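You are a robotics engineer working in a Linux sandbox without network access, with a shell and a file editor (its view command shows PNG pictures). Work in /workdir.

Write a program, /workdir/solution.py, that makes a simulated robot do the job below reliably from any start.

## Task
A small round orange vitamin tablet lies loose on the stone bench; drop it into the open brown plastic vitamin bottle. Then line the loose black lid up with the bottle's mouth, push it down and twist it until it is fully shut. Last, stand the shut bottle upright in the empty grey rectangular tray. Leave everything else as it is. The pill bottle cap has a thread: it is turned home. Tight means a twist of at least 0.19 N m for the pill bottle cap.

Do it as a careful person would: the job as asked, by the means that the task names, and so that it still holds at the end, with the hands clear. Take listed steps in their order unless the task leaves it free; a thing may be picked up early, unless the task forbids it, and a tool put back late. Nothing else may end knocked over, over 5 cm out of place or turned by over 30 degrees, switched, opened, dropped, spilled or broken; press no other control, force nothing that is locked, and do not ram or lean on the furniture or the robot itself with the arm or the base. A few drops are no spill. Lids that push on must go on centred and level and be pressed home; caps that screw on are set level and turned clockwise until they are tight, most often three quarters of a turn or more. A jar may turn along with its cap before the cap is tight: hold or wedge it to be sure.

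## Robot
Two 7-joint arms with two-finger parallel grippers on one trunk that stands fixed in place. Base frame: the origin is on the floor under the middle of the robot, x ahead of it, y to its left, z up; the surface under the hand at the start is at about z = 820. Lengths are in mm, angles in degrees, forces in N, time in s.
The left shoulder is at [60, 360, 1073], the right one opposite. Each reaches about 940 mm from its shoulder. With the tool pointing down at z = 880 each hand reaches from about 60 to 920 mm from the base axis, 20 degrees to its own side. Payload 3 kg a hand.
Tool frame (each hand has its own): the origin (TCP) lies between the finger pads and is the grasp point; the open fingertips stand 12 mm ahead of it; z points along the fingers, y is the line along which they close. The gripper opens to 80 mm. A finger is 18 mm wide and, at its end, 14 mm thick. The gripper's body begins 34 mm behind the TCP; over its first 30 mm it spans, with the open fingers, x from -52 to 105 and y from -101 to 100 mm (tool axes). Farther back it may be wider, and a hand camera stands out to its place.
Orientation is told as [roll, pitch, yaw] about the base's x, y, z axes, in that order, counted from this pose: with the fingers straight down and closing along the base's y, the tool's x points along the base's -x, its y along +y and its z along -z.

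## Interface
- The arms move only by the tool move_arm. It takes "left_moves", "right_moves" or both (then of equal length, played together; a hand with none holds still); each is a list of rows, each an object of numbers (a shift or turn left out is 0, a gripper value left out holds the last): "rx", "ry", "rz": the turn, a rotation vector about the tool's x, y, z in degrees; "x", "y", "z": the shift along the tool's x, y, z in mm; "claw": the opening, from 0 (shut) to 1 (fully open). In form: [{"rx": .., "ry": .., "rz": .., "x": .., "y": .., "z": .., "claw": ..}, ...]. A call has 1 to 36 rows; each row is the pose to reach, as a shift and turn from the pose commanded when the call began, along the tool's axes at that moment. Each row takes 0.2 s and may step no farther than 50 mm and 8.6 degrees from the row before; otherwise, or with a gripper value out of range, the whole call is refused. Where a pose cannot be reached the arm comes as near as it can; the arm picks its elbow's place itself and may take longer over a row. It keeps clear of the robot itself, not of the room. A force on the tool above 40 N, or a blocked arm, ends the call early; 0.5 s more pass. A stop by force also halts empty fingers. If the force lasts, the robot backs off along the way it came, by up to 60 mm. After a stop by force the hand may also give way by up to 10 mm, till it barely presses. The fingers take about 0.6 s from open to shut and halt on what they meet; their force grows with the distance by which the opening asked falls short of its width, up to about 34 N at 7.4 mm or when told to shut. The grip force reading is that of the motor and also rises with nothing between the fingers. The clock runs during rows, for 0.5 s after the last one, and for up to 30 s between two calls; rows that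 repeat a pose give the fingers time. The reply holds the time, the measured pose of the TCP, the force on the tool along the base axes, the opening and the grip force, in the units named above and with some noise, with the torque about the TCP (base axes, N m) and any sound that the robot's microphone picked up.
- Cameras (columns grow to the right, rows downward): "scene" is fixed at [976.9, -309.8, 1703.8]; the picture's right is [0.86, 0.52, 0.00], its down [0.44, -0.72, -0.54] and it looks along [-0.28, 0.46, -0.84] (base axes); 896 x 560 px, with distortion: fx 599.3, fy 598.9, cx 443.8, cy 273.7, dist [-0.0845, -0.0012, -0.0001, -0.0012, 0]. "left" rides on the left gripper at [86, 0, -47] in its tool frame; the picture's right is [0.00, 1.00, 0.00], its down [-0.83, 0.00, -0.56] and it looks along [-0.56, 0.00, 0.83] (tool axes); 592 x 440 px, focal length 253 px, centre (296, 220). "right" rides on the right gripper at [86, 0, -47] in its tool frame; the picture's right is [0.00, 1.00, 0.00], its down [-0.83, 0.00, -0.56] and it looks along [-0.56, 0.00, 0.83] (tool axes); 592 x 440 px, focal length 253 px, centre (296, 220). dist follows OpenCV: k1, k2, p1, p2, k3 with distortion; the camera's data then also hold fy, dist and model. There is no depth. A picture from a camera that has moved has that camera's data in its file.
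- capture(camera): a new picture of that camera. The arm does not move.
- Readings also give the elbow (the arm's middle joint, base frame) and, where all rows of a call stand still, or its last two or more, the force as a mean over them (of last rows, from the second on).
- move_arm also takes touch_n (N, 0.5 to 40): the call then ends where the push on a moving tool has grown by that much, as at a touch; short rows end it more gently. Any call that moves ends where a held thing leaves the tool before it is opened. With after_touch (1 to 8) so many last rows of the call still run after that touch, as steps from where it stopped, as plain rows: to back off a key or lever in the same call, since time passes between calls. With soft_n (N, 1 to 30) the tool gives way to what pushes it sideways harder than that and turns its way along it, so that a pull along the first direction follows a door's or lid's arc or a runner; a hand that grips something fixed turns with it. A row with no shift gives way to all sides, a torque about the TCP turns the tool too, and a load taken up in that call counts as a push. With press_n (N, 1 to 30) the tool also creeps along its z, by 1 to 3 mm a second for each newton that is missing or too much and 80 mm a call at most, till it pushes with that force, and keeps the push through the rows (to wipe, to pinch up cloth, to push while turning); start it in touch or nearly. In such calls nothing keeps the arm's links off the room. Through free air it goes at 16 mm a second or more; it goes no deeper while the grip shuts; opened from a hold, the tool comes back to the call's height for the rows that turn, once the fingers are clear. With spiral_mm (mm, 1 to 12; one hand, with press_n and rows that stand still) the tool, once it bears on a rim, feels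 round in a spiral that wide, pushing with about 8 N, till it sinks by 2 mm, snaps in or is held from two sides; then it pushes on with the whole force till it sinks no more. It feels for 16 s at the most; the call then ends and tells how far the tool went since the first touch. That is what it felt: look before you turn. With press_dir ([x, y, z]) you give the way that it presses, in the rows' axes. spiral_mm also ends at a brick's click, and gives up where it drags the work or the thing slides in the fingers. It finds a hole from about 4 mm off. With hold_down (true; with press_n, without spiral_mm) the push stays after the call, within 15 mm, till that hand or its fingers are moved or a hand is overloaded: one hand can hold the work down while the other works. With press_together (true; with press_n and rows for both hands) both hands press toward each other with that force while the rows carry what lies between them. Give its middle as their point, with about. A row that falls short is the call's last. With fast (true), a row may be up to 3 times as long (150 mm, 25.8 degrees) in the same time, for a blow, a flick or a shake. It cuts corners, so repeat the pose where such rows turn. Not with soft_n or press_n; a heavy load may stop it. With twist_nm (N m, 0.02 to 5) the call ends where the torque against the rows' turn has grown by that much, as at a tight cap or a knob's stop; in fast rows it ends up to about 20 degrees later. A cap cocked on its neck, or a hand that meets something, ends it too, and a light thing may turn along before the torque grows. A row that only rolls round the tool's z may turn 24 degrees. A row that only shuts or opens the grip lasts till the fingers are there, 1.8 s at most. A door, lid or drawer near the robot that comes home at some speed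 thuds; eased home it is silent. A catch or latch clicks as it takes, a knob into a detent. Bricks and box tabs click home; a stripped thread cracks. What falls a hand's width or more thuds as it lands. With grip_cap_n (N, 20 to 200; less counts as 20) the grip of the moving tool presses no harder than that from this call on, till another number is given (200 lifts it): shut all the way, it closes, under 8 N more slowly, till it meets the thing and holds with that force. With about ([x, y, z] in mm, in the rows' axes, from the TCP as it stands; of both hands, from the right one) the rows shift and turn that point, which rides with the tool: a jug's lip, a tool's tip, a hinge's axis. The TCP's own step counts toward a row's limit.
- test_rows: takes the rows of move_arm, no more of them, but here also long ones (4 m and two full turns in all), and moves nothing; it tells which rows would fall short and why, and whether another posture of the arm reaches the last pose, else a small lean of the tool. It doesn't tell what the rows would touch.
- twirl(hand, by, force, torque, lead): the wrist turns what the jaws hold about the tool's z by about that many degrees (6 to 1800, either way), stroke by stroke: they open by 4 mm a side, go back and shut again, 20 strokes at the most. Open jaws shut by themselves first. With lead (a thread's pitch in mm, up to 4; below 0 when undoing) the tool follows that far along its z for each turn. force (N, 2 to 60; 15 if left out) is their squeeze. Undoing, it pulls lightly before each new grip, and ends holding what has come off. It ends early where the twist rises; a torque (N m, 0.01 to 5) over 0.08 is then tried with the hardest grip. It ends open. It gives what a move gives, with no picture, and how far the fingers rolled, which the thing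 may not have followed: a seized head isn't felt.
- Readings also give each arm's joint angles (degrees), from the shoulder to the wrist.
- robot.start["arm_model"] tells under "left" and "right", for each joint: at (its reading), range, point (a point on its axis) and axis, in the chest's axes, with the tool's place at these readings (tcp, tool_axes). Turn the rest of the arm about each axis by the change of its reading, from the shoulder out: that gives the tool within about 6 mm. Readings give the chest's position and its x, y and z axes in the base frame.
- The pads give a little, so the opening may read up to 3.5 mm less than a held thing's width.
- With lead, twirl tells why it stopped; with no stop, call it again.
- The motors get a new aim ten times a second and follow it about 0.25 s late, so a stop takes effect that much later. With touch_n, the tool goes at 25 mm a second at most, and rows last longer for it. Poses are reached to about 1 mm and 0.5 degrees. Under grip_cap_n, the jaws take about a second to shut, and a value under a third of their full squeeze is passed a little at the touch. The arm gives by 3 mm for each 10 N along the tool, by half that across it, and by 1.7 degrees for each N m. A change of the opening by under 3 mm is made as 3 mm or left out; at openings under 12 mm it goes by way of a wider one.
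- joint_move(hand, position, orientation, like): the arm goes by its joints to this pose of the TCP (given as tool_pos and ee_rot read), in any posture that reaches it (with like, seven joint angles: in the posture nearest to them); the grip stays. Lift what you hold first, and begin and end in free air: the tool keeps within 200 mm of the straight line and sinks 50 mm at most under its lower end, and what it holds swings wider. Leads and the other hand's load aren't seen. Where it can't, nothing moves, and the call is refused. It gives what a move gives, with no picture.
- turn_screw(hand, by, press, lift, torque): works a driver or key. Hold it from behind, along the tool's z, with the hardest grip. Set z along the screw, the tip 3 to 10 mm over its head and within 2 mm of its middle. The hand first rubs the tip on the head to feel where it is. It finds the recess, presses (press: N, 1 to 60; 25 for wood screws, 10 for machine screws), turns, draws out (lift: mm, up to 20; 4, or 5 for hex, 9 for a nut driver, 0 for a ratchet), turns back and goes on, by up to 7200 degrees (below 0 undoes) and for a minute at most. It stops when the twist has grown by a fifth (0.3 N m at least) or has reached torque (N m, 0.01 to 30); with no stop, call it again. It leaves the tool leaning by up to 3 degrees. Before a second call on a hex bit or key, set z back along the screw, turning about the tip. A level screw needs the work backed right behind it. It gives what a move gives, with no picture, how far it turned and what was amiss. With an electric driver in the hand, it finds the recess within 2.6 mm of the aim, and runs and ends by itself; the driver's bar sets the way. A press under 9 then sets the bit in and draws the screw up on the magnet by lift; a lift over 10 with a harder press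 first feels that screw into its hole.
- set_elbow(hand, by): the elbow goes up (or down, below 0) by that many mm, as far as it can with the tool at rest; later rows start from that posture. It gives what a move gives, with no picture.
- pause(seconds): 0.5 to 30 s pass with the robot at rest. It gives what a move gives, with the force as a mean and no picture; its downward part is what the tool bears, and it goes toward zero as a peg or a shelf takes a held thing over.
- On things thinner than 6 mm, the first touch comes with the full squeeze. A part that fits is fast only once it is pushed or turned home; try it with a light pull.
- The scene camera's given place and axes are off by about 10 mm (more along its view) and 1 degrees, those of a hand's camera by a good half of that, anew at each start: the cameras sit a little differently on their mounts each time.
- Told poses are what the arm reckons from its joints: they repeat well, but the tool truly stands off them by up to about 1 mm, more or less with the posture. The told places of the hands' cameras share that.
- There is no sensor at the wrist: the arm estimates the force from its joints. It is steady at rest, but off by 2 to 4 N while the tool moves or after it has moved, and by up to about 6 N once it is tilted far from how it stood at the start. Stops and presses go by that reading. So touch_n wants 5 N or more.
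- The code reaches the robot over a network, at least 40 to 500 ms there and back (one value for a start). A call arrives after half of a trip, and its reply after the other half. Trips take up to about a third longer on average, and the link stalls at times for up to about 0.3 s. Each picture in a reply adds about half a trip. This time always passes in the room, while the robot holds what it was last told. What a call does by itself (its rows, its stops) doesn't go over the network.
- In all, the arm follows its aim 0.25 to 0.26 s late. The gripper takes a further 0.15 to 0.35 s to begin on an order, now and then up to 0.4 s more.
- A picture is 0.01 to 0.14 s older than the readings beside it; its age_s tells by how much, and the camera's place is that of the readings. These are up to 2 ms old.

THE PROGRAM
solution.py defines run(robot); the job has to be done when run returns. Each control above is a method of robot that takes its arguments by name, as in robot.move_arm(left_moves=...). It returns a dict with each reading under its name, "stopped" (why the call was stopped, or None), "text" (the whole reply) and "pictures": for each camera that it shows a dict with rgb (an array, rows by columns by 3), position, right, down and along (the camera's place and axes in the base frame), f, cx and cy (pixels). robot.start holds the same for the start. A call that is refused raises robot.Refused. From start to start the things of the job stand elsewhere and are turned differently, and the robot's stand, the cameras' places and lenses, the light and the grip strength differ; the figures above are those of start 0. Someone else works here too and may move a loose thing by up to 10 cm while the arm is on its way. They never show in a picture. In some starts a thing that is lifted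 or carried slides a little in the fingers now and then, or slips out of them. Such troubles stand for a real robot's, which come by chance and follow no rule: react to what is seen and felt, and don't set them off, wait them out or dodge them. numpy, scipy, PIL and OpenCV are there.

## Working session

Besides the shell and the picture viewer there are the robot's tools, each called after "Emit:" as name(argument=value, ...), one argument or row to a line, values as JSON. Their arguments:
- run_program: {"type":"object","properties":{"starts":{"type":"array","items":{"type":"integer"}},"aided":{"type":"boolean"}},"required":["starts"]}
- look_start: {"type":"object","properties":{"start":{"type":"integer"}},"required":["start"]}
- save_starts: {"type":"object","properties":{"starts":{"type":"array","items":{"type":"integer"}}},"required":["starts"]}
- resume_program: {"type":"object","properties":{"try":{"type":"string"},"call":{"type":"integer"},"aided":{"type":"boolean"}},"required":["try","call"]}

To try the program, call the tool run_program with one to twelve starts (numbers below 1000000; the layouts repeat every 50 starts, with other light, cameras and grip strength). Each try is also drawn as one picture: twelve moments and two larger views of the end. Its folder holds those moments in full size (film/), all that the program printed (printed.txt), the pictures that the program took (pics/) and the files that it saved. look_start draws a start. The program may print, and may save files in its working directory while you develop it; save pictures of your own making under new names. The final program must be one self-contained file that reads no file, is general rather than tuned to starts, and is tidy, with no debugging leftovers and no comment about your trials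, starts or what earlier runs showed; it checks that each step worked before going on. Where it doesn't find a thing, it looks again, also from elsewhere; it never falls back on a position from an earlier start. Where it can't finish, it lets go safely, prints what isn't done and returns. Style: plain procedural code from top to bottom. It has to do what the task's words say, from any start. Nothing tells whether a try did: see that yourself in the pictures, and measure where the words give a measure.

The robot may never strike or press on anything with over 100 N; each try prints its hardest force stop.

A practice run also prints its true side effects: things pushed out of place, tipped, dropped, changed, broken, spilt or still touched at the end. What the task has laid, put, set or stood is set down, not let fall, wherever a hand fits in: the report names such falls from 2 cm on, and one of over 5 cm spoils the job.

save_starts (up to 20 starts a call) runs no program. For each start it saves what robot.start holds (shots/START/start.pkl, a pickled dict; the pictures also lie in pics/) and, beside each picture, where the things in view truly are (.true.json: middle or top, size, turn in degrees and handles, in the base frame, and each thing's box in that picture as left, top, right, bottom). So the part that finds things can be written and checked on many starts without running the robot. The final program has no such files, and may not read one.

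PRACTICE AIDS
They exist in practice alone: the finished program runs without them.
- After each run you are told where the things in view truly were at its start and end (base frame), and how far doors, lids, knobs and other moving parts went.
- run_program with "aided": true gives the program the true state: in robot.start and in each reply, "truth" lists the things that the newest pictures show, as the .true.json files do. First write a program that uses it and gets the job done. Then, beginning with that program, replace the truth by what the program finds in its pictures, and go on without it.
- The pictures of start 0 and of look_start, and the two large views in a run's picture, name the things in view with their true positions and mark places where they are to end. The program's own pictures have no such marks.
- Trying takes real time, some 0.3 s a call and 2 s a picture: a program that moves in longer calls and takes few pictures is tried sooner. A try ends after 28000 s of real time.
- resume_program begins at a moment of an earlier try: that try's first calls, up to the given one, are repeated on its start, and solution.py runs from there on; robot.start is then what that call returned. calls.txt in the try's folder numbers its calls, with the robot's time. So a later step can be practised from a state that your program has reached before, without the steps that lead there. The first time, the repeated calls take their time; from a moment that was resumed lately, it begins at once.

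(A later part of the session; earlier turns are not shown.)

```bash
cd /workdir && cat src/job.py; cat src/debug.py; cat build.sh
```

```text
# ---------------------------------------------------------------- looking round

def sweep(hand, poses):
    """Pictures of the hand's half of the bench; the poses are given for the left hand."""
    park(other(hand))
    views = []
    for x, y, z, yaw, pitch in poses:
        travel(hand, np.array([x, y * SIDE[hand], z]), yaw * SIDE[hand], pitch, 80)
        views.append(look(hand))
    return views


def first_survey():
    """Calibrates both hand cameras, finds the things and maps what else stands on the bench."""
    views = []
    for hand in ("right", "left"):
        mount[hand] = np.zeros(6)
        own = sweep(hand, SURVEY)
        if not calibrate(hand, own):
            own += sweep(hand, SECOND_SURVEY)
            if not calibrate(hand, own):
                raise Setback(f"the {hand} camera could not be calibrated")
        views += own
    heights, room["front"] = height_map(views)
    find_all(views)
    cells = MAP_CORNER + 4 * np.indices(heights.shape).transpose(1, 2, 0)
    for name, place in known.items():
        heights[outside_tray(cells, place) < 45 if name == "tray"
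                else distance(cells.transpose(2, 0, 1), place) < radius_of(name) + 32] = 0
    room["free"] = 4 * np.array([cv2.distanceTransform((heights <= max(level, 20)).astype(np.uint8), cv2.DIST_L2, 3)
                                 for level in range(0, 140, 10)]).clip(0, 100)


def needed():
    return ["tray", "bottle"] + ["cap"] * ("cap on" not in done) + ["tablet"] * ("tablet in" not in done)


def find_all(views):
    """Finds the things anew, and looks from other places for any that is missing."""
    known.clear()
    for poses in (None, SECOND_SURVEY, THIRD_SURVEY):
        if poses:
            views = sweep("left", poses) + sweep("right", poses)
        for name in needed():
            place = known[name] if name in known else find(name, views)
            if place is not None:
                known[name] = place
        if len(known) == len(needed()):
            break
    if "tablet in" in done and "cap on" not in done:
        spilt = find("tablet", views)
        if spilt is not None:
            known["tablet"] = spilt
            done.discard("tablet in")


def where(name):
    if name not in known:
        raise Setback(f"the {name} was not found")
    return known[name]


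def look_at(hand, name):
    """Takes a new look at a thing and tells how far it is from where it was thought to be."""
    view, before = look(hand), where(name)
    if hand in held:
        mask_out(view, np.vstack(held_solid(hand, held[hand]["offset"], 1.5)))
    place = find(name, [view], before, 140)
    if place is None:
        raise Setback(f"the {name} is not where it was")
    known[name] = place
    if len(place) != len(before):
        return np.inf
    if name == "tray" or not is_lying(place):
        return distance(place, before)
    if name == "cap":
        place[2] = before[2] + (place[2] - before[2] + 90) % 180 - 90
    return distance(place, before) + 25 * distance(unit(place[2]), unit(before[2]))


# ---------------------------------------------------------------- picking up and setting down

def grip_point(name, place, yaw, pitch):
    """Where the tool's middle goes to hold a thing."""
    foot, axis = foot_and_axis(name, place)
    if name == "bottle":
        return foot + (52 if is_lying(place) else 58) * axis
    reach = 11 if is_lying(place) else (1 if name == "tablet" else 6) + 9 * np.sin(np.radians(pitch))
    return foot + reach * axis - 12 * rotation(yaw, pitch)[:, 2]


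def home_in(hand, name, yaw, pitch):
    """Brings the open hand over a thing with two looks on the way; False if the thing has been moved."""
    park(other(hand))
    pitch = next(lean for lean in (*range(0, pitch, 4), pitch)
                 if lean == pitch or reaches(hand, grip_point(name, known[name], yaw, lean), yaw, lean))
    along = rotation(yaw, pitch)[:, 2]
    top = 0 if is_lying(known[name]) else max(height_of(name) - 58, 0)
    for above, tolerance in ((90, 12), (36, 5)):
        travel(hand, grip_point(name, known[name], yaw, pitch) - (above + top) * along, yaw, pitch, JAWS[name])
        if look_at(hand, name) > tolerance:
            return False
    return True


def close_on(hand, name, yaw, pitch):
    """Feels its way down to the thing under the open hand, grips it and notes how it sits in the hand."""
    aim, along = grip_point(name, known[name], yaw, pitch), rotation(yaw, pitch)[:, 2]
    if abs(pitch - attitude(hand)[1]) > 2:
        move(hand, aim - 36 * along, yaw, pitch)
    if name == "tablet":
        move(hand, aim - 9 * along, yaw, pitch, step=12, touch_n=12)
        move(hand, aim + 4 * along, yaw, pitch, step=2, touch_n=6)
        if tool(hand)[0][2] > aim[2] + 2.5:
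            raise Setback("the fingers met something before they reached the tablet")
        move(hand, at_height(aim, tool(hand)[0][2] + 0.8), yaw, pitch)
    elif move(hand, aim, yaw, pitch, step=8, touch_n=10):
        raise Setback(f"the fingers met something before they reached the {name}")
    grasp(hand, name, 2 * radius_of(name))
    (point, axes), (foot, axis) = tool(hand), foot_and_axis(name, known[name])
    held[hand] = {"name": name, "gap": gap_of(hand), "from": known.pop(name)[:2], "axis": axis @ axes * [1, 0, 1],
                  "offset": np.append((foot - point) @ axes * [1, 0, 1], 0)}


def pick(hand, name, yaw, pitch):
    """Grips a thing where it is; False if it has been moved."""
    if home_in(hand, name, yaw, pitch):
        close_on(hand, name, yaw, pitch)
    return hand in held


def held_pose(hand, offset, axes=None):
    """The held thing's foot and axis, from its shift in the tool's axes and its swing between the pads."""
    axes = tool(hand)[1] if axes is None else axes
    swung = axes @ Rotation.from_euler("y", offset[3], degrees=True).as_matrix()
    return tool(hand)[0] + swung @ offset[:3], swung @ held[hand]["axis"]


def held_solid(hand, offset, margin=0):
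    shape = [[(height + margin * np.sign(height - 3), radius + margin) for height, radius in part]
             for part in shape_of(held[hand]["name"])]
    return solid(shape, *held_pose(hand, offset))


def underside(hand, axes=None):
    """The point below the held thing's middle, at the height of its lowest part; or as it would be with these axes."""
    points = np.vstack(solid(shape_of(held[hand]["name"]), *held_pose(hand, held[hand]["offset"], axes)))
    return at_height((points.min(0) + points.max(0)) / 2, points[:, 2].min())


def check_hold(hand):
    """Measures anew how the held thing sits, as it may have slid; tells its tilt."""
    view, offset = look(hand), held[hand]["offset"]
    mask_fingers(view, 0.5)
    level, share = fit_solid([view], lambda xy: held_solid(hand, [*xy, *offset[2:]]), offset[:2], (3,))
    free, free_share = fit_solid([view], lambda numbers: held_solid(hand, numbers), offset, (10, 6, 3))
    DEBUG.append(("hold", offset.round(1), level.round(2), round(share, 2), free.round(1), round(free_share, 2)))
    if free_share > max(share - 0.05, 0.7) and np.abs(free - offset)[:3].max() < 15:
        held[hand]["offset"] = free
    elif share > 0.7:
        held[hand]["offset"] = np.array([*level, *offset[2:]])
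    return np.degrees(np.arccos(min(held_pose(hand, held[hand]["offset"])[1][2], 1)))


def carry(hand, place, z, step=25, **options):
    """Moves the held thing's underside to a height and a place; with no place, straight up or down."""
    under = underside(hand)
    return move(hand, tool(hand)[0] + at_height(under if place is None else place, z) - under, step=step, **options)


def set_down(hand, place):
    """Lowers the held thing till it rests at a place, lets go and draws the hand away."""
    name, floor = held[hand]["name"], floor_at(place)
    if underside(hand)[2] > floor + 12:
        carry(hand, place, floor + 8, step=6, touch_n=7)
    touched = carry(hand, place, floor - 8, step=2, touch_n=6)
    under, axis = underside(hand), held_pose(hand, held[hand]["offset"])[1]
    if not touched or under[2] > floor + 22:
        carry(hand, None, under[2] + 10)
        raise Setback(f"the {name} did not come to rest at the height of the bench")
    del held[hand]
    known[name] = under[:2] if abs(axis[2]) > 0.7 else np.append(under[:2], bearing(axis))
    set_jaws(hand, JAWS[name])
    withdraw(hand)


def withdraw(hand):
    """Opens an empty hand, draws it back along its fingers and brings it upright in free air."""
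    if gap_of(hand) < 50 and tool(hand)[0][2] < MOUTH + 30:
        set_jaws(hand, gap_of(hand) + 25)
    if tool(hand)[0][2] < CRUISE - 30:
        back_off(hand, 70 if abs(attitude(hand)[1]) > 45 else 45)
        move(hand, drawn_in(hand, tool(hand)[0] + 60 * UP, *attitude(hand)))
    yaw, pitch = attitude(hand)
    if abs(pitch) > 45:
        move(hand, at_height(tool(hand)[0], CRUISE + 10), yaw - 25 * SIDE[hand] * (pitch < 0), 0)


def shift(name, place):
    """Moves a standing thing to another place on the bench, no higher than it has to."""
    start = known[name]
    grip = choose_grip(name, [grip_point(name, point, 0, 0) for point in (start, place)], JAWS[name])
    if grip is None:
        raise Setback(f"the {name} is out of reach")
    hand, yaw, pitch = grip
    lift = carry_height(name, start, place)[0]
    if pick(hand, name, yaw, pitch):
        carry(hand, None, BENCH + lift, step=10)
        carry(hand, place, BENCH + lift)
        set_down(hand, place)


# ---------------------------------------------------------------- righting what has fallen

def pose_cost(hand, name, point, yaw, pitch):
    """How poor a pose is for gripping or letting go, with the way into it."""
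    if not reaches(hand, point, yaw, pitch):
        return 1e5
    return sum(hand_crowding(point - back * rotation(yaw, pitch)[:, 2], yaw, pitch, JAWS[name], [name])
               for back in (0, 40)) + 0.3 * abs(yaw - azimuth(hand, point))


def best_tipping_grip(name, place):
    """Cost, hand, yaw and pitch of a grip on a fallen thing, and how far it can be tipped up in that grip."""
    grips = []
    for hand, pitch in itertools.product(SIDE, TIPPING_PITCHES[name] + (0,)):
        for yaw in place[2] % 180 + np.arange(-360, 181, 180) if is_lying(place) else range(-90, 91, 15):
            tips = pitch > 0 and (not is_lying(place) or unit(yaw) @ unit(place[2]) < 0)
            cost = pose_cost(hand, name, grip_point(name, place, yaw, pitch), yaw, pitch)
            grips.append((cost + 400 * (not tips), hand, yaw, pitch, TIPPING * tips))
    return min(grips)


def best_tipped_pose(hand, pitch):
    """Cost, place, tool's point and yaw for setting the held thing down at that pitch, ready for the next grip."""
    name, poses = held[hand]["name"], []
    for spot in itertools.product(range(int(room["front"]) + 60, 761, 35), range(-210, 211, 35)):
        cost = 0.3 * distance(spot, held[hand]["from"]) + 5 * carry_height(name, spot, spot)[1]
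        cost += 1e3 * (outside_tray(np.array(spot), where("tray")) < 40)
        for yaw in azimuth(hand, np.array(spot)) + SIDE[hand] * np.array((-100, 0, 70, 85, 100)):
            point = tool(hand)[0] + at_height(spot, BENCH) - underside(hand, rotation(yaw, pitch))
            axis = held_pose(hand, held[hand]["offset"], rotation(yaw, pitch))[1]
            total = cost + pose_cost(hand, name, point, yaw, pitch)
            if total < 1e4 and abs(axis[2]) < 0.7:
                total += best_tipping_grip(name, np.array([*spot, bearing(axis)]))[0]
            poses.append((total, spot, tuple(point), yaw))
    return min(poses)


def tip_up(name):
    """Gives a fallen thing a quarter turn toward upright; where it lies awkwardly, only turns it round."""
    cost, hand, yaw, pitch, tipping = best_tipping_grip(name, known[name])
    if cost > 1e4:
        raise Setback(f"the {name} has fallen where it is out of reach")
    upturned = not is_lying(known[name])
    if not pick(hand, name, yaw, pitch):
        return
    if upturned:
        held[hand]["offset"][:3] += height_of(name) * held[hand]["axis"]
        held[hand]["axis"] *= -1
    cost, spot, point, new_yaw = best_tipped_pose(hand, pitch - tipping)
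    if cost > 1e4:
        raise Setback(f"there is no room to turn the {name} over")
    corners = [[*tool(hand)[0][:2], yaw, pitch], [*point[:2], new_yaw, 0], [*point[:2], new_yaw, pitch - tipping]]
    way = np.vstack([np.linspace(corners[0], corners[1], 10), np.linspace(corners[1], corners[2], 5)])
    swing = np.linalg.norm(np.vstack(held_solid(hand, held[hand]["offset"])) - tool(hand)[0], axis=1).max()
    z = min(BENCH + swing + np.array((12, 35, 65, 100)), key=lambda z: z + sum(
        hand_crowding(at_height(pose, z), *pose[2:], JAWS[name], []) for pose in way))
    for pose in corners:
        move(hand, at_height(pose, z), *pose[2:], step=20)
    set_down(hand, np.array(spot, float))


# ---------------------------------------------------------------- a place to work

def holder_pose(place, heading):
    """The right hand holds the bottle's body from the side that the heading points to."""
    return at_height(place, BENCH + 47), heading, -75


def turner_pose(place, heading, turned):
    """The left hand holds the cap from the far side and swings round the bottle's axis."""
    return at_height(place, BENCH + 85), heading + 16 - turned, 60


def twisting_cost(place, heading):
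    loose = ["bottle", "cap", "tablet"]
    poses = [holder_pose(place, heading)] + [turner_pose(place, heading, turned) for turned in (0, STROKE)]
    return abs(heading + 90) + sum(hand_crowding(point - back * rotation(yaw, pitch)[:, 2], yaw, pitch, 60, loose)
                                   for point, yaw, pitch in poses for back in (0, 35))


def spot_cost(place):
    """How poor a place is for the bottle while the steps that are left are done on it."""
    cost = min(twisting_cost(place, heading) for heading in HEADINGS)
    cost += 10 * max(room["front"] + 60 - place[0], 0) + 10 * max(place[0] - 750, place[1] - 30, -200 - place[1], 0)
    cost += 1e3 * (outside_tray(place, where("tray")) < 50)
    if "cap on" not in done:
        cost += 1e3 * (not reaches("left", at_height(place, MOUTH + 65), 0, 0))
        cost += sum(10 * max(95 - distance(place, known[name]), 0) for name in ("cap", "tablet") if name in known)
    return cost


def bottle_is_ready():
    """Whether the bottle stands where both hands can work on it; if not, it is brought there."""
    place = where("bottle")
    if is_lying(place):
        tip_up("bottle")
        return False
    if spot_cost(place) < 120:
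        return True
    spots = [np.array(spot, float) for spot in itertools.product(range(620, 751, 15), range(-200, 31, 15))]
    spot = min(spots, key=lambda spot: spot_cost(spot) + carry_height("bottle", place, spot)[1]
               + 0.1 * distance(spot, place) + max(room["front"] + 110 - spot[0], 0))
    if spot_cost(place) < spot_cost(spot) + 60:
        return True
    shift("bottle", spot)
    return False


# ---------------------------------------------------------------- the four steps

def over_mouth(hand, height, yaw, pitch):
    """Takes the held thing over the bottle and follows the bottle if that has been moved."""
    for _ in range(4):
        goal = at_height(known["bottle"], MOUTH + height)
        if is_lying(known["bottle"]) or not reaches(hand, goal, yaw, pitch):
            break
        move(hand, goal, yaw, pitch, step=25)
        tilt = check_hold(hand)
        if look_at(hand, "bottle") < 4:
            return tilt
    raise Setback("the bottle is no longer where this hand can work on it")


def drop_tablet():
    if not bottle_is_ready():
        return
    grip = choose_grip("tablet", [grip_point("tablet", where("tablet"), 0, 0)], JAWS["tablet"])
    if grip is None:
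        raise Setback("the tablet is out of reach")
    hand, yaw, pitch = grip
    if not pick(hand, "tablet", yaw, pitch):
        return
    carry(hand, None, MOUTH + 15, step=20)
    _, yaw, pitch = choose_grip("bottle", [at_height(known["bottle"], MOUTH + 45)], 20, [hand])
    over_mouth(hand, 45, yaw, pitch)
    carry(hand, known["bottle"], MOUTH + 4 + 9 * np.sin(np.radians(pitch)), step=10, touch_n=8)
    if look_at(hand, "bottle") > 3:
        raise Setback("the tablet is not over the bottle's mouth")
    del held[hand]
    set_jaws(hand, 30)
    done.add("tablet in")
    back_off(hand, 30)
    travel(hand, drawn_in(hand, at_height(known["bottle"] + 60 * unit(yaw), CRUISE), yaw, pitch), yaw, pitch, 80)
    if find("tablet", [look(hand)]) is not None:
        done.remove("tablet in")
        raise Setback("the tablet fell beside the bottle")


def seat_cap(yaw):
    """Lines the held cap up with the mouth and lowers it; if it lands on the rim, feels round for the neck."""
    for _ in range(5):
        if over_mouth("left", 65, yaw, 0) > 4:
            raise Setback("the cap has slid and sits askew in the fingers")
        level = at_height(known["bottle"], MOUTH) + tool("left")[0] - underside("left")
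        settle("left", level + 2.5 * UP, yaw, 0)
        move("left", level - 16 * UP, yaw, 0, step=2, touch_n=7)
        DEBUG.append(("seat", (tool("left")[0] - level).round(1)))
        if tool("left")[0][2] > level[2] - 6.5:
            play("left", [{}] * 3, press_n=8, spiral_mm=3)
            DEBUG.append(("seat", "spiral", (tool("left")[0] - level).round(1)))
        if level[2] - 8 < tool("left")[0][2] < level[2] - 2.5:
            carry("left", None, MOUTH - 16, step=2, touch_n=7)
            DEBUG.append(("seat", "deeper", (tool("left")[0] - level).round(1)))
        if tool("left")[0][2] < level[2] - 14:
            raise Setback("the cap met no bottle")
        if tool("left")[0][2] < level[2] - 6.5:
            return
        unload("left")
    raise Setback("the cap does not go over the bottle's neck")


def unload(hand):
    """Takes the push off a hand that has been pressing down."""
    play(hand, [{"z": -4.0}, {"z": -8.0}, {"z": -12.0}])


def screw_on(yaw):
    """Presses the seated cap down and turns it clockwise till the bottle turns along."""
    set_jaws("left", 0)
    rows = [{}] * 3 + [{"rz": 8.0 * count} for count in range(1, 34)]
    stopped = play("left", rows, press_n=20, about=[*map(float, held["left"]["offset"][:2]), 0.0])
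    wound["left"] = yaw - (130 if stopped else 264)
    del held["left"]
    done.add("cap on")
    unload("left")
    set_jaws("left", JAWS["bottle"])
    back_off("left", 50)
    look_at("left", "bottle")


def put_cap_on():
    if is_lying(where("cap")):
        tip_up("cap")
        return
    if not bottle_is_ready():
        return
    grip = choose_grip("cap", [grip_point("cap", known["cap"], 0, 0)], JAWS["cap"], ["left"], 0)
    if grip is None:
        spots = [known["bottle"] + 120 * unit(angle) for angle in range(60, 121, 15)]
        shift("cap", min(spots, key=lambda spot: carry_height("cap", spot, spot)[1]))
        return
    if not home_in("left", "cap", *grip[1:]):
        return
    if is_upturned(look("left"), known["cap"]):
        tip_up("cap")
        return
    close_on("left", "cap", *grip[1:])
    carry("left", None, MOUTH + 15, step=20)
    yaw = azimuth("left", known["bottle"]) + 104
    seat_cap(yaw)
    screw_on(yaw)


def twist():
    """Half the difference of the two wrists' torques about the bottle's axis."""
    return (readings["left_ft_torque"][2] - readings["right_ft_torque"][2]) / 2


def tighten_cap():
    if not bottle_is_ready():
        return
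    heading = min(HEADINGS, key=lambda heading: twisting_cost(known["bottle"], heading))
    park("right")
    travel("left", at_height(known["bottle"], MOUTH + 65), heading + 16, 0, JAWS["bottle"])
    if look_at("left", "bottle") > 8:
        return
    seen_by_left = known["bottle"]
    travel("left", at_height(seen_by_left - 110 * unit(heading), CRUISE), heading + 16)
    point, yaw, pitch = holder_pose(known["bottle"], heading)
    along = rotation(yaw, pitch)[:, 2]
    travel("right", at_height(point - 90 * along, CRUISE), yaw + 25, -15, 80)
    move("right", point - 90 * along + 60 * UP, yaw, pitch)
    move("right", point - 70 * along, yaw, pitch, step=15)
    if look_at("right", "bottle") > 5:
        withdraw("right")
        return
    if move("right", holder_pose(known["bottle"], heading)[0], yaw, pitch, step=8, touch_n=12):
        raise Setback("the right hand met something on its way to the bottle")
    grasp("right", "bottle", 43, 200)
    point, yaw, pitch = turner_pose(seen_by_left, heading, 0)
    move("left", point - 70 * rotation(yaw, pitch)[:, 2], yaw, pitch)
    if move("left", point, yaw, pitch, step=8, touch_n=12):
        raise Setback("the left hand met something on its way to the cap")
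    firm_strokes = 0
    for _ in range(10):
        grasp("left", "cap", 37, 200)
        slack, twists = twist(), []
        for turned in range(3, STROKE + 1, 3):
            move("left", *turner_pose(seen_by_left, heading, turned))
            twists.append(twist() - slack)
            DEBUG.append(("twist", turned, round(twist() - slack, 2)))
            if twists[-1] > TIGHT:
                break
        set_jaws("left", JAWS["bottle"])
        firm_strokes += np.median(twists) > FIRM
        if twists[-1] > TIGHT or firm_strokes == 3:
            done.add("cap tight")
            break
        move("left", *turner_pose(seen_by_left, heading, 0))
    withdraw("left")
    withdraw("right")
    if "cap tight" not in done:
        raise Setback("the cap turns without getting tight")


def spot_in_tray():
    """The middle of the tray, or a place nearer to the robot in it if the middle is far."""
    tray = where("tray")
    spots = [tray[:2] + along * unit(tray[2]) for along in (0, -30, 30, -55, 55)]
    return min(spots, key=lambda spot: max(distance(spot, SHOULDER["left"]), 760) + max(room["front"] + 40 - spot[0], 0))


def stand_in_tray():
    if is_lying(where("bottle")):
        tip_up("bottle")
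        return
    points = [grip_point("bottle", place, 0, 0) for place in (known["bottle"], spot_in_tray())]
    grip = choose_grip("bottle", points, JAWS["bottle"])
    if grip is None:
        if bottle_is_ready():
            raise Setback("the tray is out of reach")
        return
    hand, yaw, pitch = grip
    if not pick(hand, "bottle", yaw, pitch):
        return
    carry(hand, None, TRAY_RIM + 24, step=15)
    for _ in range(4):
        tray = known["tray"]
        carry(hand, spot_in_tray(), TRAY_RIM + 24)
        if look_at(hand, "tray") < 20:
            known["tray"] = tray
            break
    else:
        raise Setback("the tray does not stay in one place")
    set_down(hand, spot_in_tray())
    travel(hand, at_height(tool(hand)[0][:2] - 20 * unit(yaw), CRUISE + 30), yaw, pitch, 80)
    look_at(hand, "tray")
    look_at(hand, "bottle")
    if not is_lying(known["bottle"]) and outside_tray(known["bottle"], known["tray"]) < -20:
        done.add("in tray")


def free_hands():
    """Puts back whatever a hand still holds and takes both hands clear of the bench."""
    for hand in ("left", "right"):
        try:
            if hand in held and gap_of(hand) > held[hand]["gap"] - 8:
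                place, under = held[hand]["from"], underside(hand)
                z = max(under[2], BENCH + carry_height(held[hand]["name"], under, place)[0] + 10)
                carry(hand, None, z, step=15)
                carry(hand, place, z)
                set_down(hand, place)
        except (Setback, robot.Refused) as trouble:
            print("While putting it back:", trouble)
        held.pop(hand, None)
        try:
            withdraw(hand)
            park(hand)
        except (Setback, robot.Refused) as trouble:
            print("While drawing back:", trouble)


def run(given_robot):
    global robot
    robot = given_robot
    for state in (readings, room, known, held, done):
        state.clear()
    readings.update(robot.start)
    wound.update(left=0.0, right=0.0)
    steps = {"tablet in": drop_tablet, "cap on": put_cap_on, "cap tight": tighten_cap, "in tray": stand_in_tray}
    setbacks, unsure = 0, False
    for _ in range(40):
        try:
            if "free" not in room:
                first_survey()
            elif unsure:
                find_all(sweep("left", SURVEY) + sweep("right", SURVEY))
            unsure = False
            next(step for name, step in steps.items() if name not in done)()
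        except (Setback, robot.Refused) as trouble:
            print("Setback:", trouble)
            free_hands()
            setbacks, unsure = setbacks + 1, True
        if len(done) == len(steps) or setbacks > 6:
            break
    free_hands()
    missing = [name for name in steps if name not in done]
    print("Not done: " + ", ".join(missing) if missing else "The shut bottle stands in the tray with the tablet in it.")

import pickle, builtins, traceback, time as _time
OUT=[]; VIEWS=[]
class _D(list):
    def append(self,x):
        if x[0] in('hold','seat','twist'): OUT.append('        '+' '.join(map(str,x)))
        elif x[0]!='tray' and x[2]>.35: OUT.append('            '+' '.join(map(str,x)))
DEBUG=_D()
np.set_printoptions(precision=1,suppress=True)
def print(*a):
    OUT.append('>>> '+' '.join(map(str,a))); builtins.print(round(readings.get('time',0)),*a)
_play,_make,_run,_find=play,make_view,run,find
NCALL=[0]
def play(hand,rows,**o):
    s=_play(hand,rows,**o); r=readings; NCALL[0]+=1
    fs=[f.name for f in traceback.extract_stack()[:-1] if f.name not in('run','move','<module>')][-3:]
    ex=[l for l in r['text'].split('\n') if not l.startswith(('left_','right_','time','chest','left joints','right joints','left joint','right joint'))]
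    OUT.append(f"{NCALL[0]:3d} {r['time']:6.1f} {'/'.join(fs)} {hand[0]} {r[hand+'_tool_pos']} {np.round(attitude(hand))} F{r[hand+'_wrist_force']} w{r[hand+'_width']} g{r[hand+'_gripper_force']} q{np.round(r[hand+'_joint angles']).astype(int)} {ex or ''}")
    if ex and any(w in ' '.join(ex) for w in('thud','crack','left the')): builtins.print(round(r['time']),ex)
    return s
def make_view(picture,hand,pose,gap):
    NCALL[0]+=1; OUT.append(f'{NCALL[0]:3d} view {len(VIEWS)} {hand}')
    VIEWS.append(dict(pic=picture,hand=hand,pose=pose,gap=gap,done=set(done),known=dict(known),held=pickle.loads(pickle.dumps(held)),tag=[f.name for f in traceback.extract_stack()[:-1]][-4:]))
    return _make(picture,hand,pose,gap)
def find(name,views,*a):
    p=_find(name,views,*a); OUT.append(f'        find {name} in {len(views)} -> {p}'); return p
def run(r):
    try: _run(r)
    except Exception: builtins.print(traceback.format_exc()); OUT.append(traceback.format_exc())
    finally:
        open('out.txt','w').write('\n'.join(OUT)+'\n'); pickle.dump(dict(views=VIEWS,mount=mount,room=room),open('log.pkl','wb'))
cd /workdir
if [ "$1" = final ]; then cat src/head.py src/vision.py src/motion.py src/job.py | grep -v 'DEBUG.append' > solution.py
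else cat src/head.py src/vision.py src/motion.py src/job.py src/debug.py $2 > solution.py; fi
python3 -m pyflakes solution.py 2>/dev/null; python3 -c "import solution"
```

```bash
cd /workdir && cat show.sh sh2.sh crop.py turned.py mkres.py; ls runs; ls runs/020_start61
```

```text
# usage: show.sh run from to   (call numbers)
awk -v a=$2 -v b=$3 '{ if ($1 ~ /^[0-9]+$/ && substr($0,1,4) !~ /^    /) n=$1; if (n>=a && n<=b) print }' runs/$1/out.txt | sed -e 's/_run_module_as_main\///; s/_run_code\///; s/ q\[[^]]*\]//; s/the commanded pose.*//' | cut -c1-${4:-170}
awk -v a=$2 -v b=$3 '{ if ($1 ~ /^[0-9]+$/ && substr($0,1,4) !~ /^    / && $2 != "view") t=$2; if (t>=a && t<=b) print }' runs/$1/out.txt | grep -v "sweep/" | sed -e 's/_run_module_as_main\///; s/_run_code\///; s/the commanded pose.*//; s/ F\[[^]]*\]//' | cut -c1-${4:-175}
"""usage: crop.py out run:view[:x,y,z] ...  -> montage of crops (around point, or whole)"""
import sys,pickle
from vis import *
import vis
out=[]
for a in sys.argv[2:]:
    p=a.split(':'); L=pickle.load(open(f'runs/{p[0]}/log.pkl','rb')); mount.update(L['mount'])
    v=L['views'][int(p[1])]; img=v['pic']['rgb']
    if len(p)>2:
        view=make_view(v['pic'],v['hand'],v['pose'],v['gap']); pt=np.array([float(t) for t in p[2].split(',')])
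        c=project(view,pt[:3]); r=int(253*(pt[3] if len(pt)>3 else 40)/np.linalg.norm(pt[:3]-view['place']))+2
        img=cv2.resize(cv2.getRectSubPix(img,(2*r,2*r),tuple(map(float,c))),(300,300),interpolation=cv2.INTER_CUBIC)
        img=(255*(img/255.)**0.55).astype(np.uint8)
    else: img=cv2.resize(img,(404,300))
    img=img.copy(); cv2.putText(img,p[0][-7:]+':'+p[1],(3,14),0,0.45,(255,255,0),1); out.append(img)
rows=[];cur=[]
for im in out:
    if sum(c.shape[1] for c in cur)+im.shape[1]>1220: rows.append(cur);cur=[]
    cur.append(im)
rows.append(cur)
M=np.vstack([np.pad(np.hstack(r),((0,0),(0,1220-sum(c.shape[1] for c in r)),(0,0))) for r in rows])
cv2.imwrite(sys.argv[1],M[...,::-1])
"""usage: turned.py run bottle0 bottle1 cap1 [cap0] ...: how far the cap was turned on the bottle"""
import sys,re,pickle,numpy as np
for a in sys.argv[1:]:
    run,b0,b1,c1,*c0=a.split(','); b0,b1,c1=map(float,(b0,b1,c1)); c0=float(c0[0]) if c0 else 90
    L=pickle.load(open(f'runs/{run}/log.pkl','rb'))
    txt=open(f'runs/{run}/out.txt').read().split('\n')
    rel=c0-b0; y1=None; name=None
    yaw=lambda l: float(re.search(r'\] \[ *(-?[\d.]+)',l).group(1))
    for l in txt:
        if l.startswith('        find ') and ' in 1 ' in l: name=l.split()[1]
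        if 'pick/grasp/set_jaws' in l or 'close_on/grasp/set_jaws' in l: y1=yaw(l); nm=name
        if 'let_go/set_jaws' in l and y1 is not None: rel+=(yaw(l)-y1)*{'cap':1,'bottle':-1}.get(nm,0); y1=None
        if 'put_cap_on/set_jaws' in l or 'screw_on/set_jaws' in l: rel+=yaw(l)-y1; break
    print(run,'turned',round((rel-(c1-b1))%360),'twists',' '.join(l.split()[2] for l in txt if l.strip().startswith('twist')))
"""usage: mkres.py run 'done,list' [extra.py]: dev build that takes mount and room from an earlier try and starts with a new survey"""
import sys,pickle,zlib,base64,os
L=pickle.load(open(f'runs/{sys.argv[1]}/log.pkl','rb'))
blob=base64.b64encode(zlib.compress(pickle.dumps(dict(mount=L['mount'],room=L['room'],known=L['views'][10]['known'])))).decode()
open('/tmp/res.py','w').write(f'''
import zlib,base64
S=pickle.loads(zlib.decompress(base64.b64decode("{blob}")))
def prepare(): pass
def first_survey():
    mount.update(S['mount']); room.update(S['room']); done.update({[d for d in sys.argv[2].split(',') if d]}); known.update(S['known'])
    prepare()
    free_hands()
    find_all(sweep("left", SURVEY) + sweep("right", SURVEY))
'''+(open(sys.argv[3]).read() if len(sys.argv)>3 else ''))
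os.system('sh build.sh dev /tmp/res.py')
002_start7
003_start7
004_start7
005_start7
006_start0
006_start1
006_start2
007_start10
007_start11
007_start12
007_start13
007_start3
007_start4
007_start5
007_start6
007_start8
007_start9
008_start7
009_start13
010_start50
010_start63
011_start50
011_start63
012_start63
013_start50
013_start51
013_start52
013_start53
013_start54
013_start55
013_start56
013_start57
014_start57
015_start57
016_start57
017_start54
018_start55
019_start55
020_start58
020_start59
020_start60
020_start61
020_start62
020_start64
020_start65
020_start66
020_start67
020_start68
020_start69
calls.txt
film
film.png
log.pkl
out.txt
pics
printed.txt
solution.py
```

```bash
cd /workdir && sh sh2.sh 020_start64 195 235 260
```

```text
109  195.4 tighten_cap/grasp/set_jaws l [741.3, -19.3, 904.9] [-74.  60.] w36.2 g34.7 q[ -17   61   56   93   33   14 -100] 
110  196.6 tighten_cap l [741.7, -19.0, 904.9] [-77.  60.] w36.2 g33.5 q[-17  61  55  92  32  18 -99] 
        twist 3 0.28
111  197.8 tighten_cap l [741.7, -18.5, 904.8] [-79.  60.] w36.2 g34.1 q[ -17   61   54   91   31   20 -100] 
        twist 6 0.89
112  199.6 tighten_cap/set_jaws l [741.5, -19.4, 904.8] [-80.  60.] w64.0 g0.0 q[ -17   62   54   90   30   22 -100] 
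113  201.4 tighten_cap/withdraw/back_off l [730.5, 41.0, 939.9] [-80.  60.] w64.0 g0.1 q[ -27   55   58   99   32   25 -101] 
114  202.8 tighten_cap/withdraw l [730.7, 40.5, 1000.4] [-80.  60.] w64.0 g0.0 q[-28  48  59 100  34  29 -97] 
115  205.4 tighten_cap/withdraw l [731.0, 40.9, 1009.8] [-80.   0.] w64.0 g0.0 q[ 12  41  20  69 -13  72 -49] 
116  207.0 tighten_cap/withdraw/set_jaws r [741.5, -20.0, 867.2] [-90. -75.] w66.2 g0.0 q[-3 58 25 80 71 58 50] 
117  208.8 tighten_cap/withdraw/back_off r [741.8, -87.8, 885.7] [-90. -75.] w66.2 g0.0 q[-9 53 23 86 69 63 49] 
118  210.2 tighten_cap/withdraw r [741.4, -87.9, 945.6] [-90. -75.] w66.2 g0.0 q[-10  46  24  88  69  64  53] 
119  215.9 tighten_cap/withdraw r [749.6, -99.8, 1015.5] [-67.  -4.] w66.2 g0.1 q[-19  58  68  69 -49  82 108] 
>>> Setback: the right hand fell short of where it was sent
120  219.3 free_hands/park/travel l [475.0, 362.3, 1141.4] [ 2. -2.] w79.9 g0.1 q[ -7 -25   6 133   1  73   0] 
>>> While drawing back: the left hand fell short of where it was sent
121  222.5 free_hands/park/travel r [479.8, -380.1, 1121.9] [-0. -0.] w79.9 g0.0 q[-99  65 122 131 -51  95  41] 
123 view 26 left
125 view 27 left
```

```bash
cd /workdir && sed -n '/^119 /,/^121 /p' runs/020_start64/out.txt | cut -c1-700; sh sh2.sh 020_start67 198 225 260;  grep -n -B1 "fell short" runs/020_start67/out.txt | cut -c1-600
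```

```text
119  215.9 _run_code/tighten_cap/withdraw r [749.6, -99.8, 1015.5] [-67.  -4.] F[14.4, -19.5, 9.7] w66.2 g0.1 q[-19  58  68  69 -49  82 108] 
>>> Setback: the right hand fell short of where it was sent
120  219.3 free_hands/park/travel l [475.0, 362.3, 1141.4] [ 2. -2.] F[-1.3, -1.8, 0.0] w79.9 g0.1 q[ -7 -25   6 133   1  73   0] 
>>> While drawing back: the left hand fell short of where it was sent
121  222.5 free_hands/park/travel r [479.8, -380.1, 1121.9] [-0. -0.] F[0.2, -0.5, 0.0] w79.9 g0.0 q[-99  65 122 131 -51  95  41] 
112  198.1 tighten_cap/withdraw l [697.1, 25.0, 1000.4] [-77.  60.] w64.5 g0.0 q[-33  49  67 109  31  18 -94] 
113  200.6 tighten_cap/withdraw l [697.3, 24.1, 1010.1] [-77.   0.] w64.5 g0.2 q[ 11  36  23  78 -14  68 -42] 
114  201.9 tighten_cap/withdraw/set_jaws r [710.6, -35.1, 866.7] [-90. -75.] w66.6 g0.2 q[-5 52 24 90 75 58 44] 
115  203.6 tighten_cap/withdraw/back_off r [710.8, -102.9, 885.0] [-90. -75.] w66.6 g0.2 q[-10  48  22  95  73  63  44] 
116  204.9 tighten_cap/withdraw r [710.3, -102.4, 945.6] [-90. -75.] w66.6 g0.1 q[-11  41  23  97  73  64  48] 
117  210.3 tighten_cap/withdraw r [719.4, -115.2, 1015.0] [-68.  -4.] w66.6 g0.1 q[-20  44  56  82 -33  72 105] 
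>>> Setback: the right hand fell short of where it was sent
118  213.6 free_hands/park/travel l [478.6, 363.2, 1145.6] [ 1. -2.] w80.1 g0.1 q[ -9 -24   8 132   2  74  -1] 
>>> While drawing back: the left hand fell short of where it was sent
119  216.5 free_hands/park/travel r [481.1, -381.0, 1119.8] [0. 0.] w79.8 g0.1 q[-110   52  124  133  -41   84   32] 
121 view 26 left
197-117  210.3 _run_code/tighten_cap/withdraw r [719.4, -115.2, 1015.0] [-68.  -4.] F[16.4, -23.2, 6.8] w66.6 g0.1 q[-20  44  56  82 -33  72 105] 
198:>>> Setback: the right hand fell short of where it was sent
199-118  213.6 free_hands/park/travel l [478.6, 363.2, 1145.6] [ 1. -2.] F[-2.3, 1.3, 1.3] w80.1 g0.1 q[ -9 -24   8 132   2  74  -1] 
200:>>> While drawing back: the left hand fell short of where it was sent
```

```bash
cd /workdir && for s in 58 59 60 62 65 66 68 69; do grep "tighten_cap/withdraw r" runs/020_start$s/out.txt | tail -1 | cut -c1-400; grep "park/travel" runs/020_start$s/out.txt | tail -3 | cut -c1-200; done
```

```text
109  199.0 _run_code/tighten_cap/withdraw r [740.4, -87.9, 1010.8] [-65.   0.] F[-1.0, -0.4, -1.5] w67.2 g0.0 q[-12  49  53  72 -39  77 104] 
 57  101.3 home_in/park/travel r [479.2, -379.3, 1121.5] [-0. -0.] F[0.5, -0.7, -0.3] w80.1 g0.0 q[  3 -24  -5 136  -2  68   0] 
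110  202.2 home_in/park/travel r [479.6, -379.6, 1119.6] [-0.  0.] F[-0.1, -1.3, -1.6] w80.1 g0.1 q[-110   52  124  133  -41   84   33] 
129  242.9 free_hands/park/travel l [480.6, 379.8, 1120.5] [-0. -0.] F[0.4, 0.6, -1.4] w80.1 g0.1 q[-15 -24  10 136   5  68  -7] 
184  323.2 _run_code/tighten_cap/withdraw r [680.1, -183.8, 1009.4] [-65.  -0.] F[0.7, 1.8, -1.0] w66.4 g0.1 q[-39  40  68  99 -40  69 105] 
134  229.9 home_in/park/travel r [478.4, -379.5, 1119.6] [-0. -0.] F[-0.3, 1.3, -1.2] w79.9 g0.0 q[ 24 -27 -24 136 -11  69   7] 
185  325.9 home_in/park/travel r [480.4, -380.9, 1120.4] [0. 0.] F[-2.3, -0.3, -2.1] w79.9 g0.0 q[-105   58  122  132  -45   88   36] 
204  365.4 free_hands/park/travel l [479.8, 379.4, 1119.9] [0. 0.] F[1.2, -0.5, -0.9] w79.9 g0.1 q[ 12 -25 -13 136  -6  68   2] 
113  193.6 _run_code/tighten_cap/withdraw r [695.8, -117.6, 1010.8] [-65.   0.] F[0.0, 0.0, -0.8] w66.0 g0.1 q[-15  34  45  90 -25  66 100] 
 58   94.9 home_in/park/travel r [478.9, -380.8, 1119.8] [-0.  0.] F[-1.0, -0.6, -1.1] w80.1 g0.0 q[  1 -25  -4 137  -2  68  -1] 
114  196.3 home_in/park/travel r [478.9, -379.1, 1120.4] [0. 0.] F[0.9, -0.7, -1.5] w80.1 g0.0 q[-40 -30  33 136  16  70 -17] 
133  229.4 free_hands/park/travel l [480.2, 380.4, 1120.4] [-0. -0.] F[-0.7, 0.3, -0.7] w79.4 g0.1 q[-16 -25  12 136   6  68  -8] 
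115  213.1 _run_code/tighten_cap/withdraw r [726.6, -101.0, 1010.5] [-65.  -0.] F[0.7, 0.2, 0.6] w65.5 g0.1 q[-17  48  57  78 -40  75 106] 
 58  105.9 home_in/park/travel r [479.6, -378.7, 1119.9] [-0.  0.] F[1.1, -0.4, 0.2] w80.0 g0.1 q[  1 -24  -3 136  -1  68  -1] 
116  216.1 home_in/park/travel r [480.4, -381.5, 1119.6] [ 0. -0.] F[0.8, 0.4, 0.0] w80.0 g0.1 q[-108   54  123  133  -43   86   34] 
135  258.4 free_hands/park/travel l [481.2, 379.3, 1121.2] [0. 0.] F[0.6, 0.1, -0.1] w80.0 g0.0 q[-12 -24   9 136   4  68  -6] 
127  223.5 _run_code/tighten_cap/withdraw r [739.6, -86.6, 1010.5] [-65.  -0.] F[0.3, 0.2, 0.0] w65.8 g0.1 q[-15  53  60  72 -44  79 106] 
308  588.6 sweep/park/travel l [480.1, 381.2, 1118.9] [ 0. -0.] F[0.5, -0.7, 0.9] w79.8 g0.1 q[  6 -24  -8 136  -3  68   0] 
319  608.6 home_in/park/travel r [479.7, -379.9, 1119.5] [-0.  0.] F[-0.2, 1.0, 0.1] w79.5 g0.2 q[-17 -25  13 136   6  68  -7] 
338  643.8 free_hands/park/travel l [480.9, 380.5, 1121.2] [-0. -0.] F[-1.7, -2.1, -2.5] w80.0 g0.0 q[ -3 -24   0 136   0  68  -3] 
113  228.0 _run_code/tighten_cap/withdraw r [728.9, -97.3, 1010.0] [-65.  -0.] F[-0.2, -0.1, 0.3] w65.9 g0.1 q[-16  48  56  77 -39  75 105] 
 59  106.0 home_in/park/travel r [479.3, -379.7, 1120.2] [0. 0.] F[-0.2, 1.4, -0.6] w80.0 g0.1 q[  5 -25  -7 136  -3  68   0] 
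114  231.1 home_in/park/travel r [480.2, -380.4, 1120.7] [ 0. -0.] F[-0.5, 0.4, 0.6] w80.0 g0.1 q[-109   53  124  133  -42   85   33] 
133  273.9 free_hands/park/travel l [480.2, 379.0, 1119.6] [0. 0.] F[-0.1, 0.2, 1.7] w80.0 g0.0 q[-12 -24   9 136   4  68  -6] 
130  205.0 _run_code/tighten_cap/withdraw r [681.1, -182.8, 1010.1] [-65.   0.] F[1.3, -0.4, 1.2] w66.0 g0.0 q[-30  31  55 100 -28  64  98] 
 75  111.8 home_in/park/travel r [479.8, -380.4, 1120.8] [ 0. -0.] F[-0.3, 0.0, 1.3] w79.8 g0.0 q[  1 -24  -4 136  -2  68  -2] 
131  207.8 home_in/park/travel r [479.7, -379.9, 1119.5] [0. 0.] F[0.6, -0.3, 0.8] w80.0 g0.1 q[-47 -32  38 136  20  71 -20] 
150  239.8 free_hands/park/travel l [480.2, 379.1, 1120.8] [ 0. -0.] F[-0.3, 0.6, -1.9] w80.0 g0.0 q[-12 -24   9 136   4  68  -6] 
115  194.0 _run_code/tighten_cap/withdraw r [696.3, -147.9, 1010.5] [-65.  -0.] F[-0.2, 1.2, 0.0] w66.5 g0.1 q[-22  35  51  92 -28  67 100] 
 64  100.3 home_in/park/travel r [480.4, -380.2, 1120.6] [-0.  0.] F[-1.0, -1.1, 1.9] w79.6 g0.1 q[  1 -24  -3 136  -1  68  -1] 
116  196.8 home_in/park/travel r [479.7, -380.4, 1120.5] [0. 0.] F[-0.8, 1.7, 0.1] w79.6 g0.2 q[-47 -32  38 136  20  71 -20] 
135  229.4 free_hands/park/travel l [479.6, 380.1, 1119.4] [ 0. -0.] F[-0.9, -0.5, -0.1] w79.6 g0.1 q[-13 -24   9 136   4  68  -6] 
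```

```bash
cd /workdir && cat runs/020_start61/printed.txt | cut -c1-250; sh sh2.sh 020_start61 40 125 200 | grep -v "^            " | head -70
```

```text
86 Setback: the bottle is no longer where this hand can work on it
352 Setback: the tray is not where it was
430 Setback: the tray is not where it was
506 Setback: the tray is not where it was
578 ['stopped in row 5 (left hand): the held thing left the tool; the commanded pose is now the measured one']
578 Setback: the bottle slipped out of the fingers
639 ['stopped in row 7 (left hand): the held thing left the tool; the commanded pose is now the measured one']
639 Setback: the bottle slipped out of the fingers
726 ['heard: thud, thud, thud, thud']
730 Setback: the bottle is not where it was
734 Not done: in tray
 23   44.4 pick/home_in/travel l [789.8, 182.8, 999.8] [-20.   0.] w64.1 g0.0 q[ 7 42 10 67 -7 71 -3] 
 24   45.5 pick/home_in/travel l [789.4, 182.4, 989.7] [-20.  -0.] w64.1 g0.1 q[ 7 43 10 67 -7 71 -3] 
 25 view 10 left
        find bottle in 1 -> [789.6 183.2]
 26   47.5 pick/home_in/travel l [789.6, 183.6, 936.0] [-20.   0.] w64.1 g0.1 q[ 7 45  9 72 -7 64 -3] 
 27 view 11 left
        find bottle in 1 -> [789.9 182.9]
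 28   51.4 shift/pick/close_on l [789.3, 183.4, 877.6] [-20.  -0.] w64.1 g0.1 q[ 8 50  9 72 -8 59 -3] 
 29   53.5 close_on/grasp/set_jaws l [789.4, 183.4, 877.8] [-20.  -0.] w41.0 g20.4 q[ 8 50  9 72 -8 59 -3] 
 30   54.6 bottle_is_ready/shift/carry l [789.3, 183.3, 886.2] [-20.  -0.] w41.0 g20.6 q[ 8 49  8 72 -8 60 -3] 
 31   56.9 bottle_is_ready/shift/carry l [740.5, 24.5, 890.1] [-20.   0.] w39.6 g21.3 q[20 51 10 69 -9 61 10] 
 32   58.1 shift/set_down/carry l [740.1, 25.2, 890.2] [-20.   0.] w39.6 g21.0 q[20 50 10 70 -8 60 10] 
 33   59.6 shift/set_down/carry l [739.3, 24.9, 890.4] [-20.   0.] w39.6 g20.9 q[20 50 10 70 -9 60 10] ["stopped in row 4 (left hand): the force on the tool changed by as much as was asked; 
 34   61.1 shift/set_down/set_jaws l [738.8, 25.3, 890.4] [-20.  -0.] w63.6 g0.1 q[20 50 10 69 -8 61 10] 
 35   62.6 set_down/withdraw/back_off l [738.8, 25.3, 934.5] [-20.  -0.] w63.6 g0.0 q[20 47 10 68 -8 66 10] 
 36   64.0 shift/set_down/withdraw l [738.9, 24.6, 995.5] [-20.  -0.] w63.6 g0.1 q[20 45 10 64 -8 73 10] 
 37   67.3 home_in/park/travel l [480.6, 381.0, 1119.2] [-0.  0.] w79.7 g0.1 q[  0 -24  -2 136  -1  67  -2] 
 38   70.0 pick/home_in/travel r [728.5, -230.8, 999.7] [11. -0.] w37.9 g0.1 q[13 27 -3 91  1 62 -1] 
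 39   71.3 pick/home_in/travel r [729.2, -231.5, 923.1] [11.  0.] w37.9 g0.0 q[13 32 -2 96  2 52 -1] 
 40 view 12 right
        find tablet in 1 -> [ 729.2 -230.9]
 41   73.1 pick/home_in/travel r [728.8, -230.8, 868.8] [11.  0.] w37.9 g0.1 q[13 37 -2 96  2 47 -1] 
 42 view 13 right
        find tablet in 1 -> [ 729.1 -230.9]
 43   75.5 drop_tablet/pick/close_on r [729.1, -230.8, 842.1] [11.  0.] w37.9 g0.1 q[13 40 -2 96  2 45 -1] 
 44   77.9 drop_tablet/pick/close_on r [729.2, -230.2, 832.6] [11.  0.] w37.9 g0.0 q[13 41 -2 96  2 44 -1] ["stopped in row 8 (right hand): the force on the tool changed by as much as was asked; 
 45   79.0 drop_tablet/pick/close_on r [728.9, -231.7, 833.6] [11.  0.] w37.9 g0.0 q[13 40 -2 96  2 44 -1] 
 46   80.6 close_on/grasp/set_jaws r [728.9, -231.6, 833.6] [11.  0.] w17.0 g21.1 q[13 40 -2 96  2 44 -1] 
 47   82.5 drop_tablet/carry r [728.5, -231.3, 928.1] [11.  0.] w17.0 g20.9 q[13 32 -2 95  1 53 -1] 
 48   85.6 drop_tablet/over_mouth r [740.7, 24.2, 945.7] [29.  0.] w17.0 g20.7 q[27 53  4 55 -3 71  1] 
 49 view 14 right
        hold [-0.3  0.  13.6  0. ] [-1.5  0.1] 0.84 [-1.9  0.1 13.8  0.6] 0.87
 50 view 15 right
        find bottle in 1 -> [741.5  33.1]
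>>> Setback: the bottle is no longer where this hand can work on it
 51   87.8 free_hands/carry r [740.8, 24.2, 946.0] [29.  0.] w17.0 g21.2 q[27 54  4 55 -4 72  2] 
 52   90.9 free_hands/carry r [728.3, -232.0, 945.8] [29. -0.] w17.0 g21.1 q[  9  30   2  95  -1  55 -18] 
 53   96.0 free_hands/set_down/carry r [727.6, -231.3, 841.3] [29. -0.] w17.0 g20.6 q[  9  39   2  96  -2  44 -17] 
 54   98.0 free_hands/set_down/carry r [728.1, -231.8, 835.6] [29.  0.] w17.0 g21.1 q[  9  40   2  96  -1  44 -18] ["stopped in row 6 (right hand): the force on the tool changed by as much as was aske
 55   99.4 free_hands/set_down/set_jaws r [728.1, -231.8, 835.6] [29.  0.] w37.9 g0.1 q[  9  40   2  96  -1  44 -18] 
 56  100.7 set_down/withdraw/set_jaws r [727.7, -231.9, 835.4] [29.  0.] w62.9 g0.0 q[  9  40   2  96  -1  44 -18] 
 57  102.2 set_down/withdraw/back_off r [728.1, -231.9, 881.0] [29. -0.] w62.9 g0.1 q[  9  36   2  96  -2  48 -18] 
 58  103.6 free_hands/set_down/withdraw r [727.5, -231.8, 940.4] [29. -0.] w62.9 g0.0 q[  9  30   2  95  -1  54 -18] 
 59  105.1 free_hands/withdraw/back_off r [727.7, -232.1, 985.5] [29. -0.] w62.9 g0.0 q[  9  27   2  93  -1  60 -18] 
 60  106.4 free_hands/withdraw r [727.6, -232.2, 1045.6] [29.  0.] w62.9 g0.1 q[  9  24   3  89  -1  67 -18] 
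 61  109.1 free_hands/park/travel r [480.3, -379.8, 1120.4] [ 0. -0.] w79.9 g0.1 q[  1 -24  -4 136  -2  68  -2] 
 63 view 16 left
 65 view 17 left
 67 view 18 left
 69 view 19 left
 71 view 20 left
```

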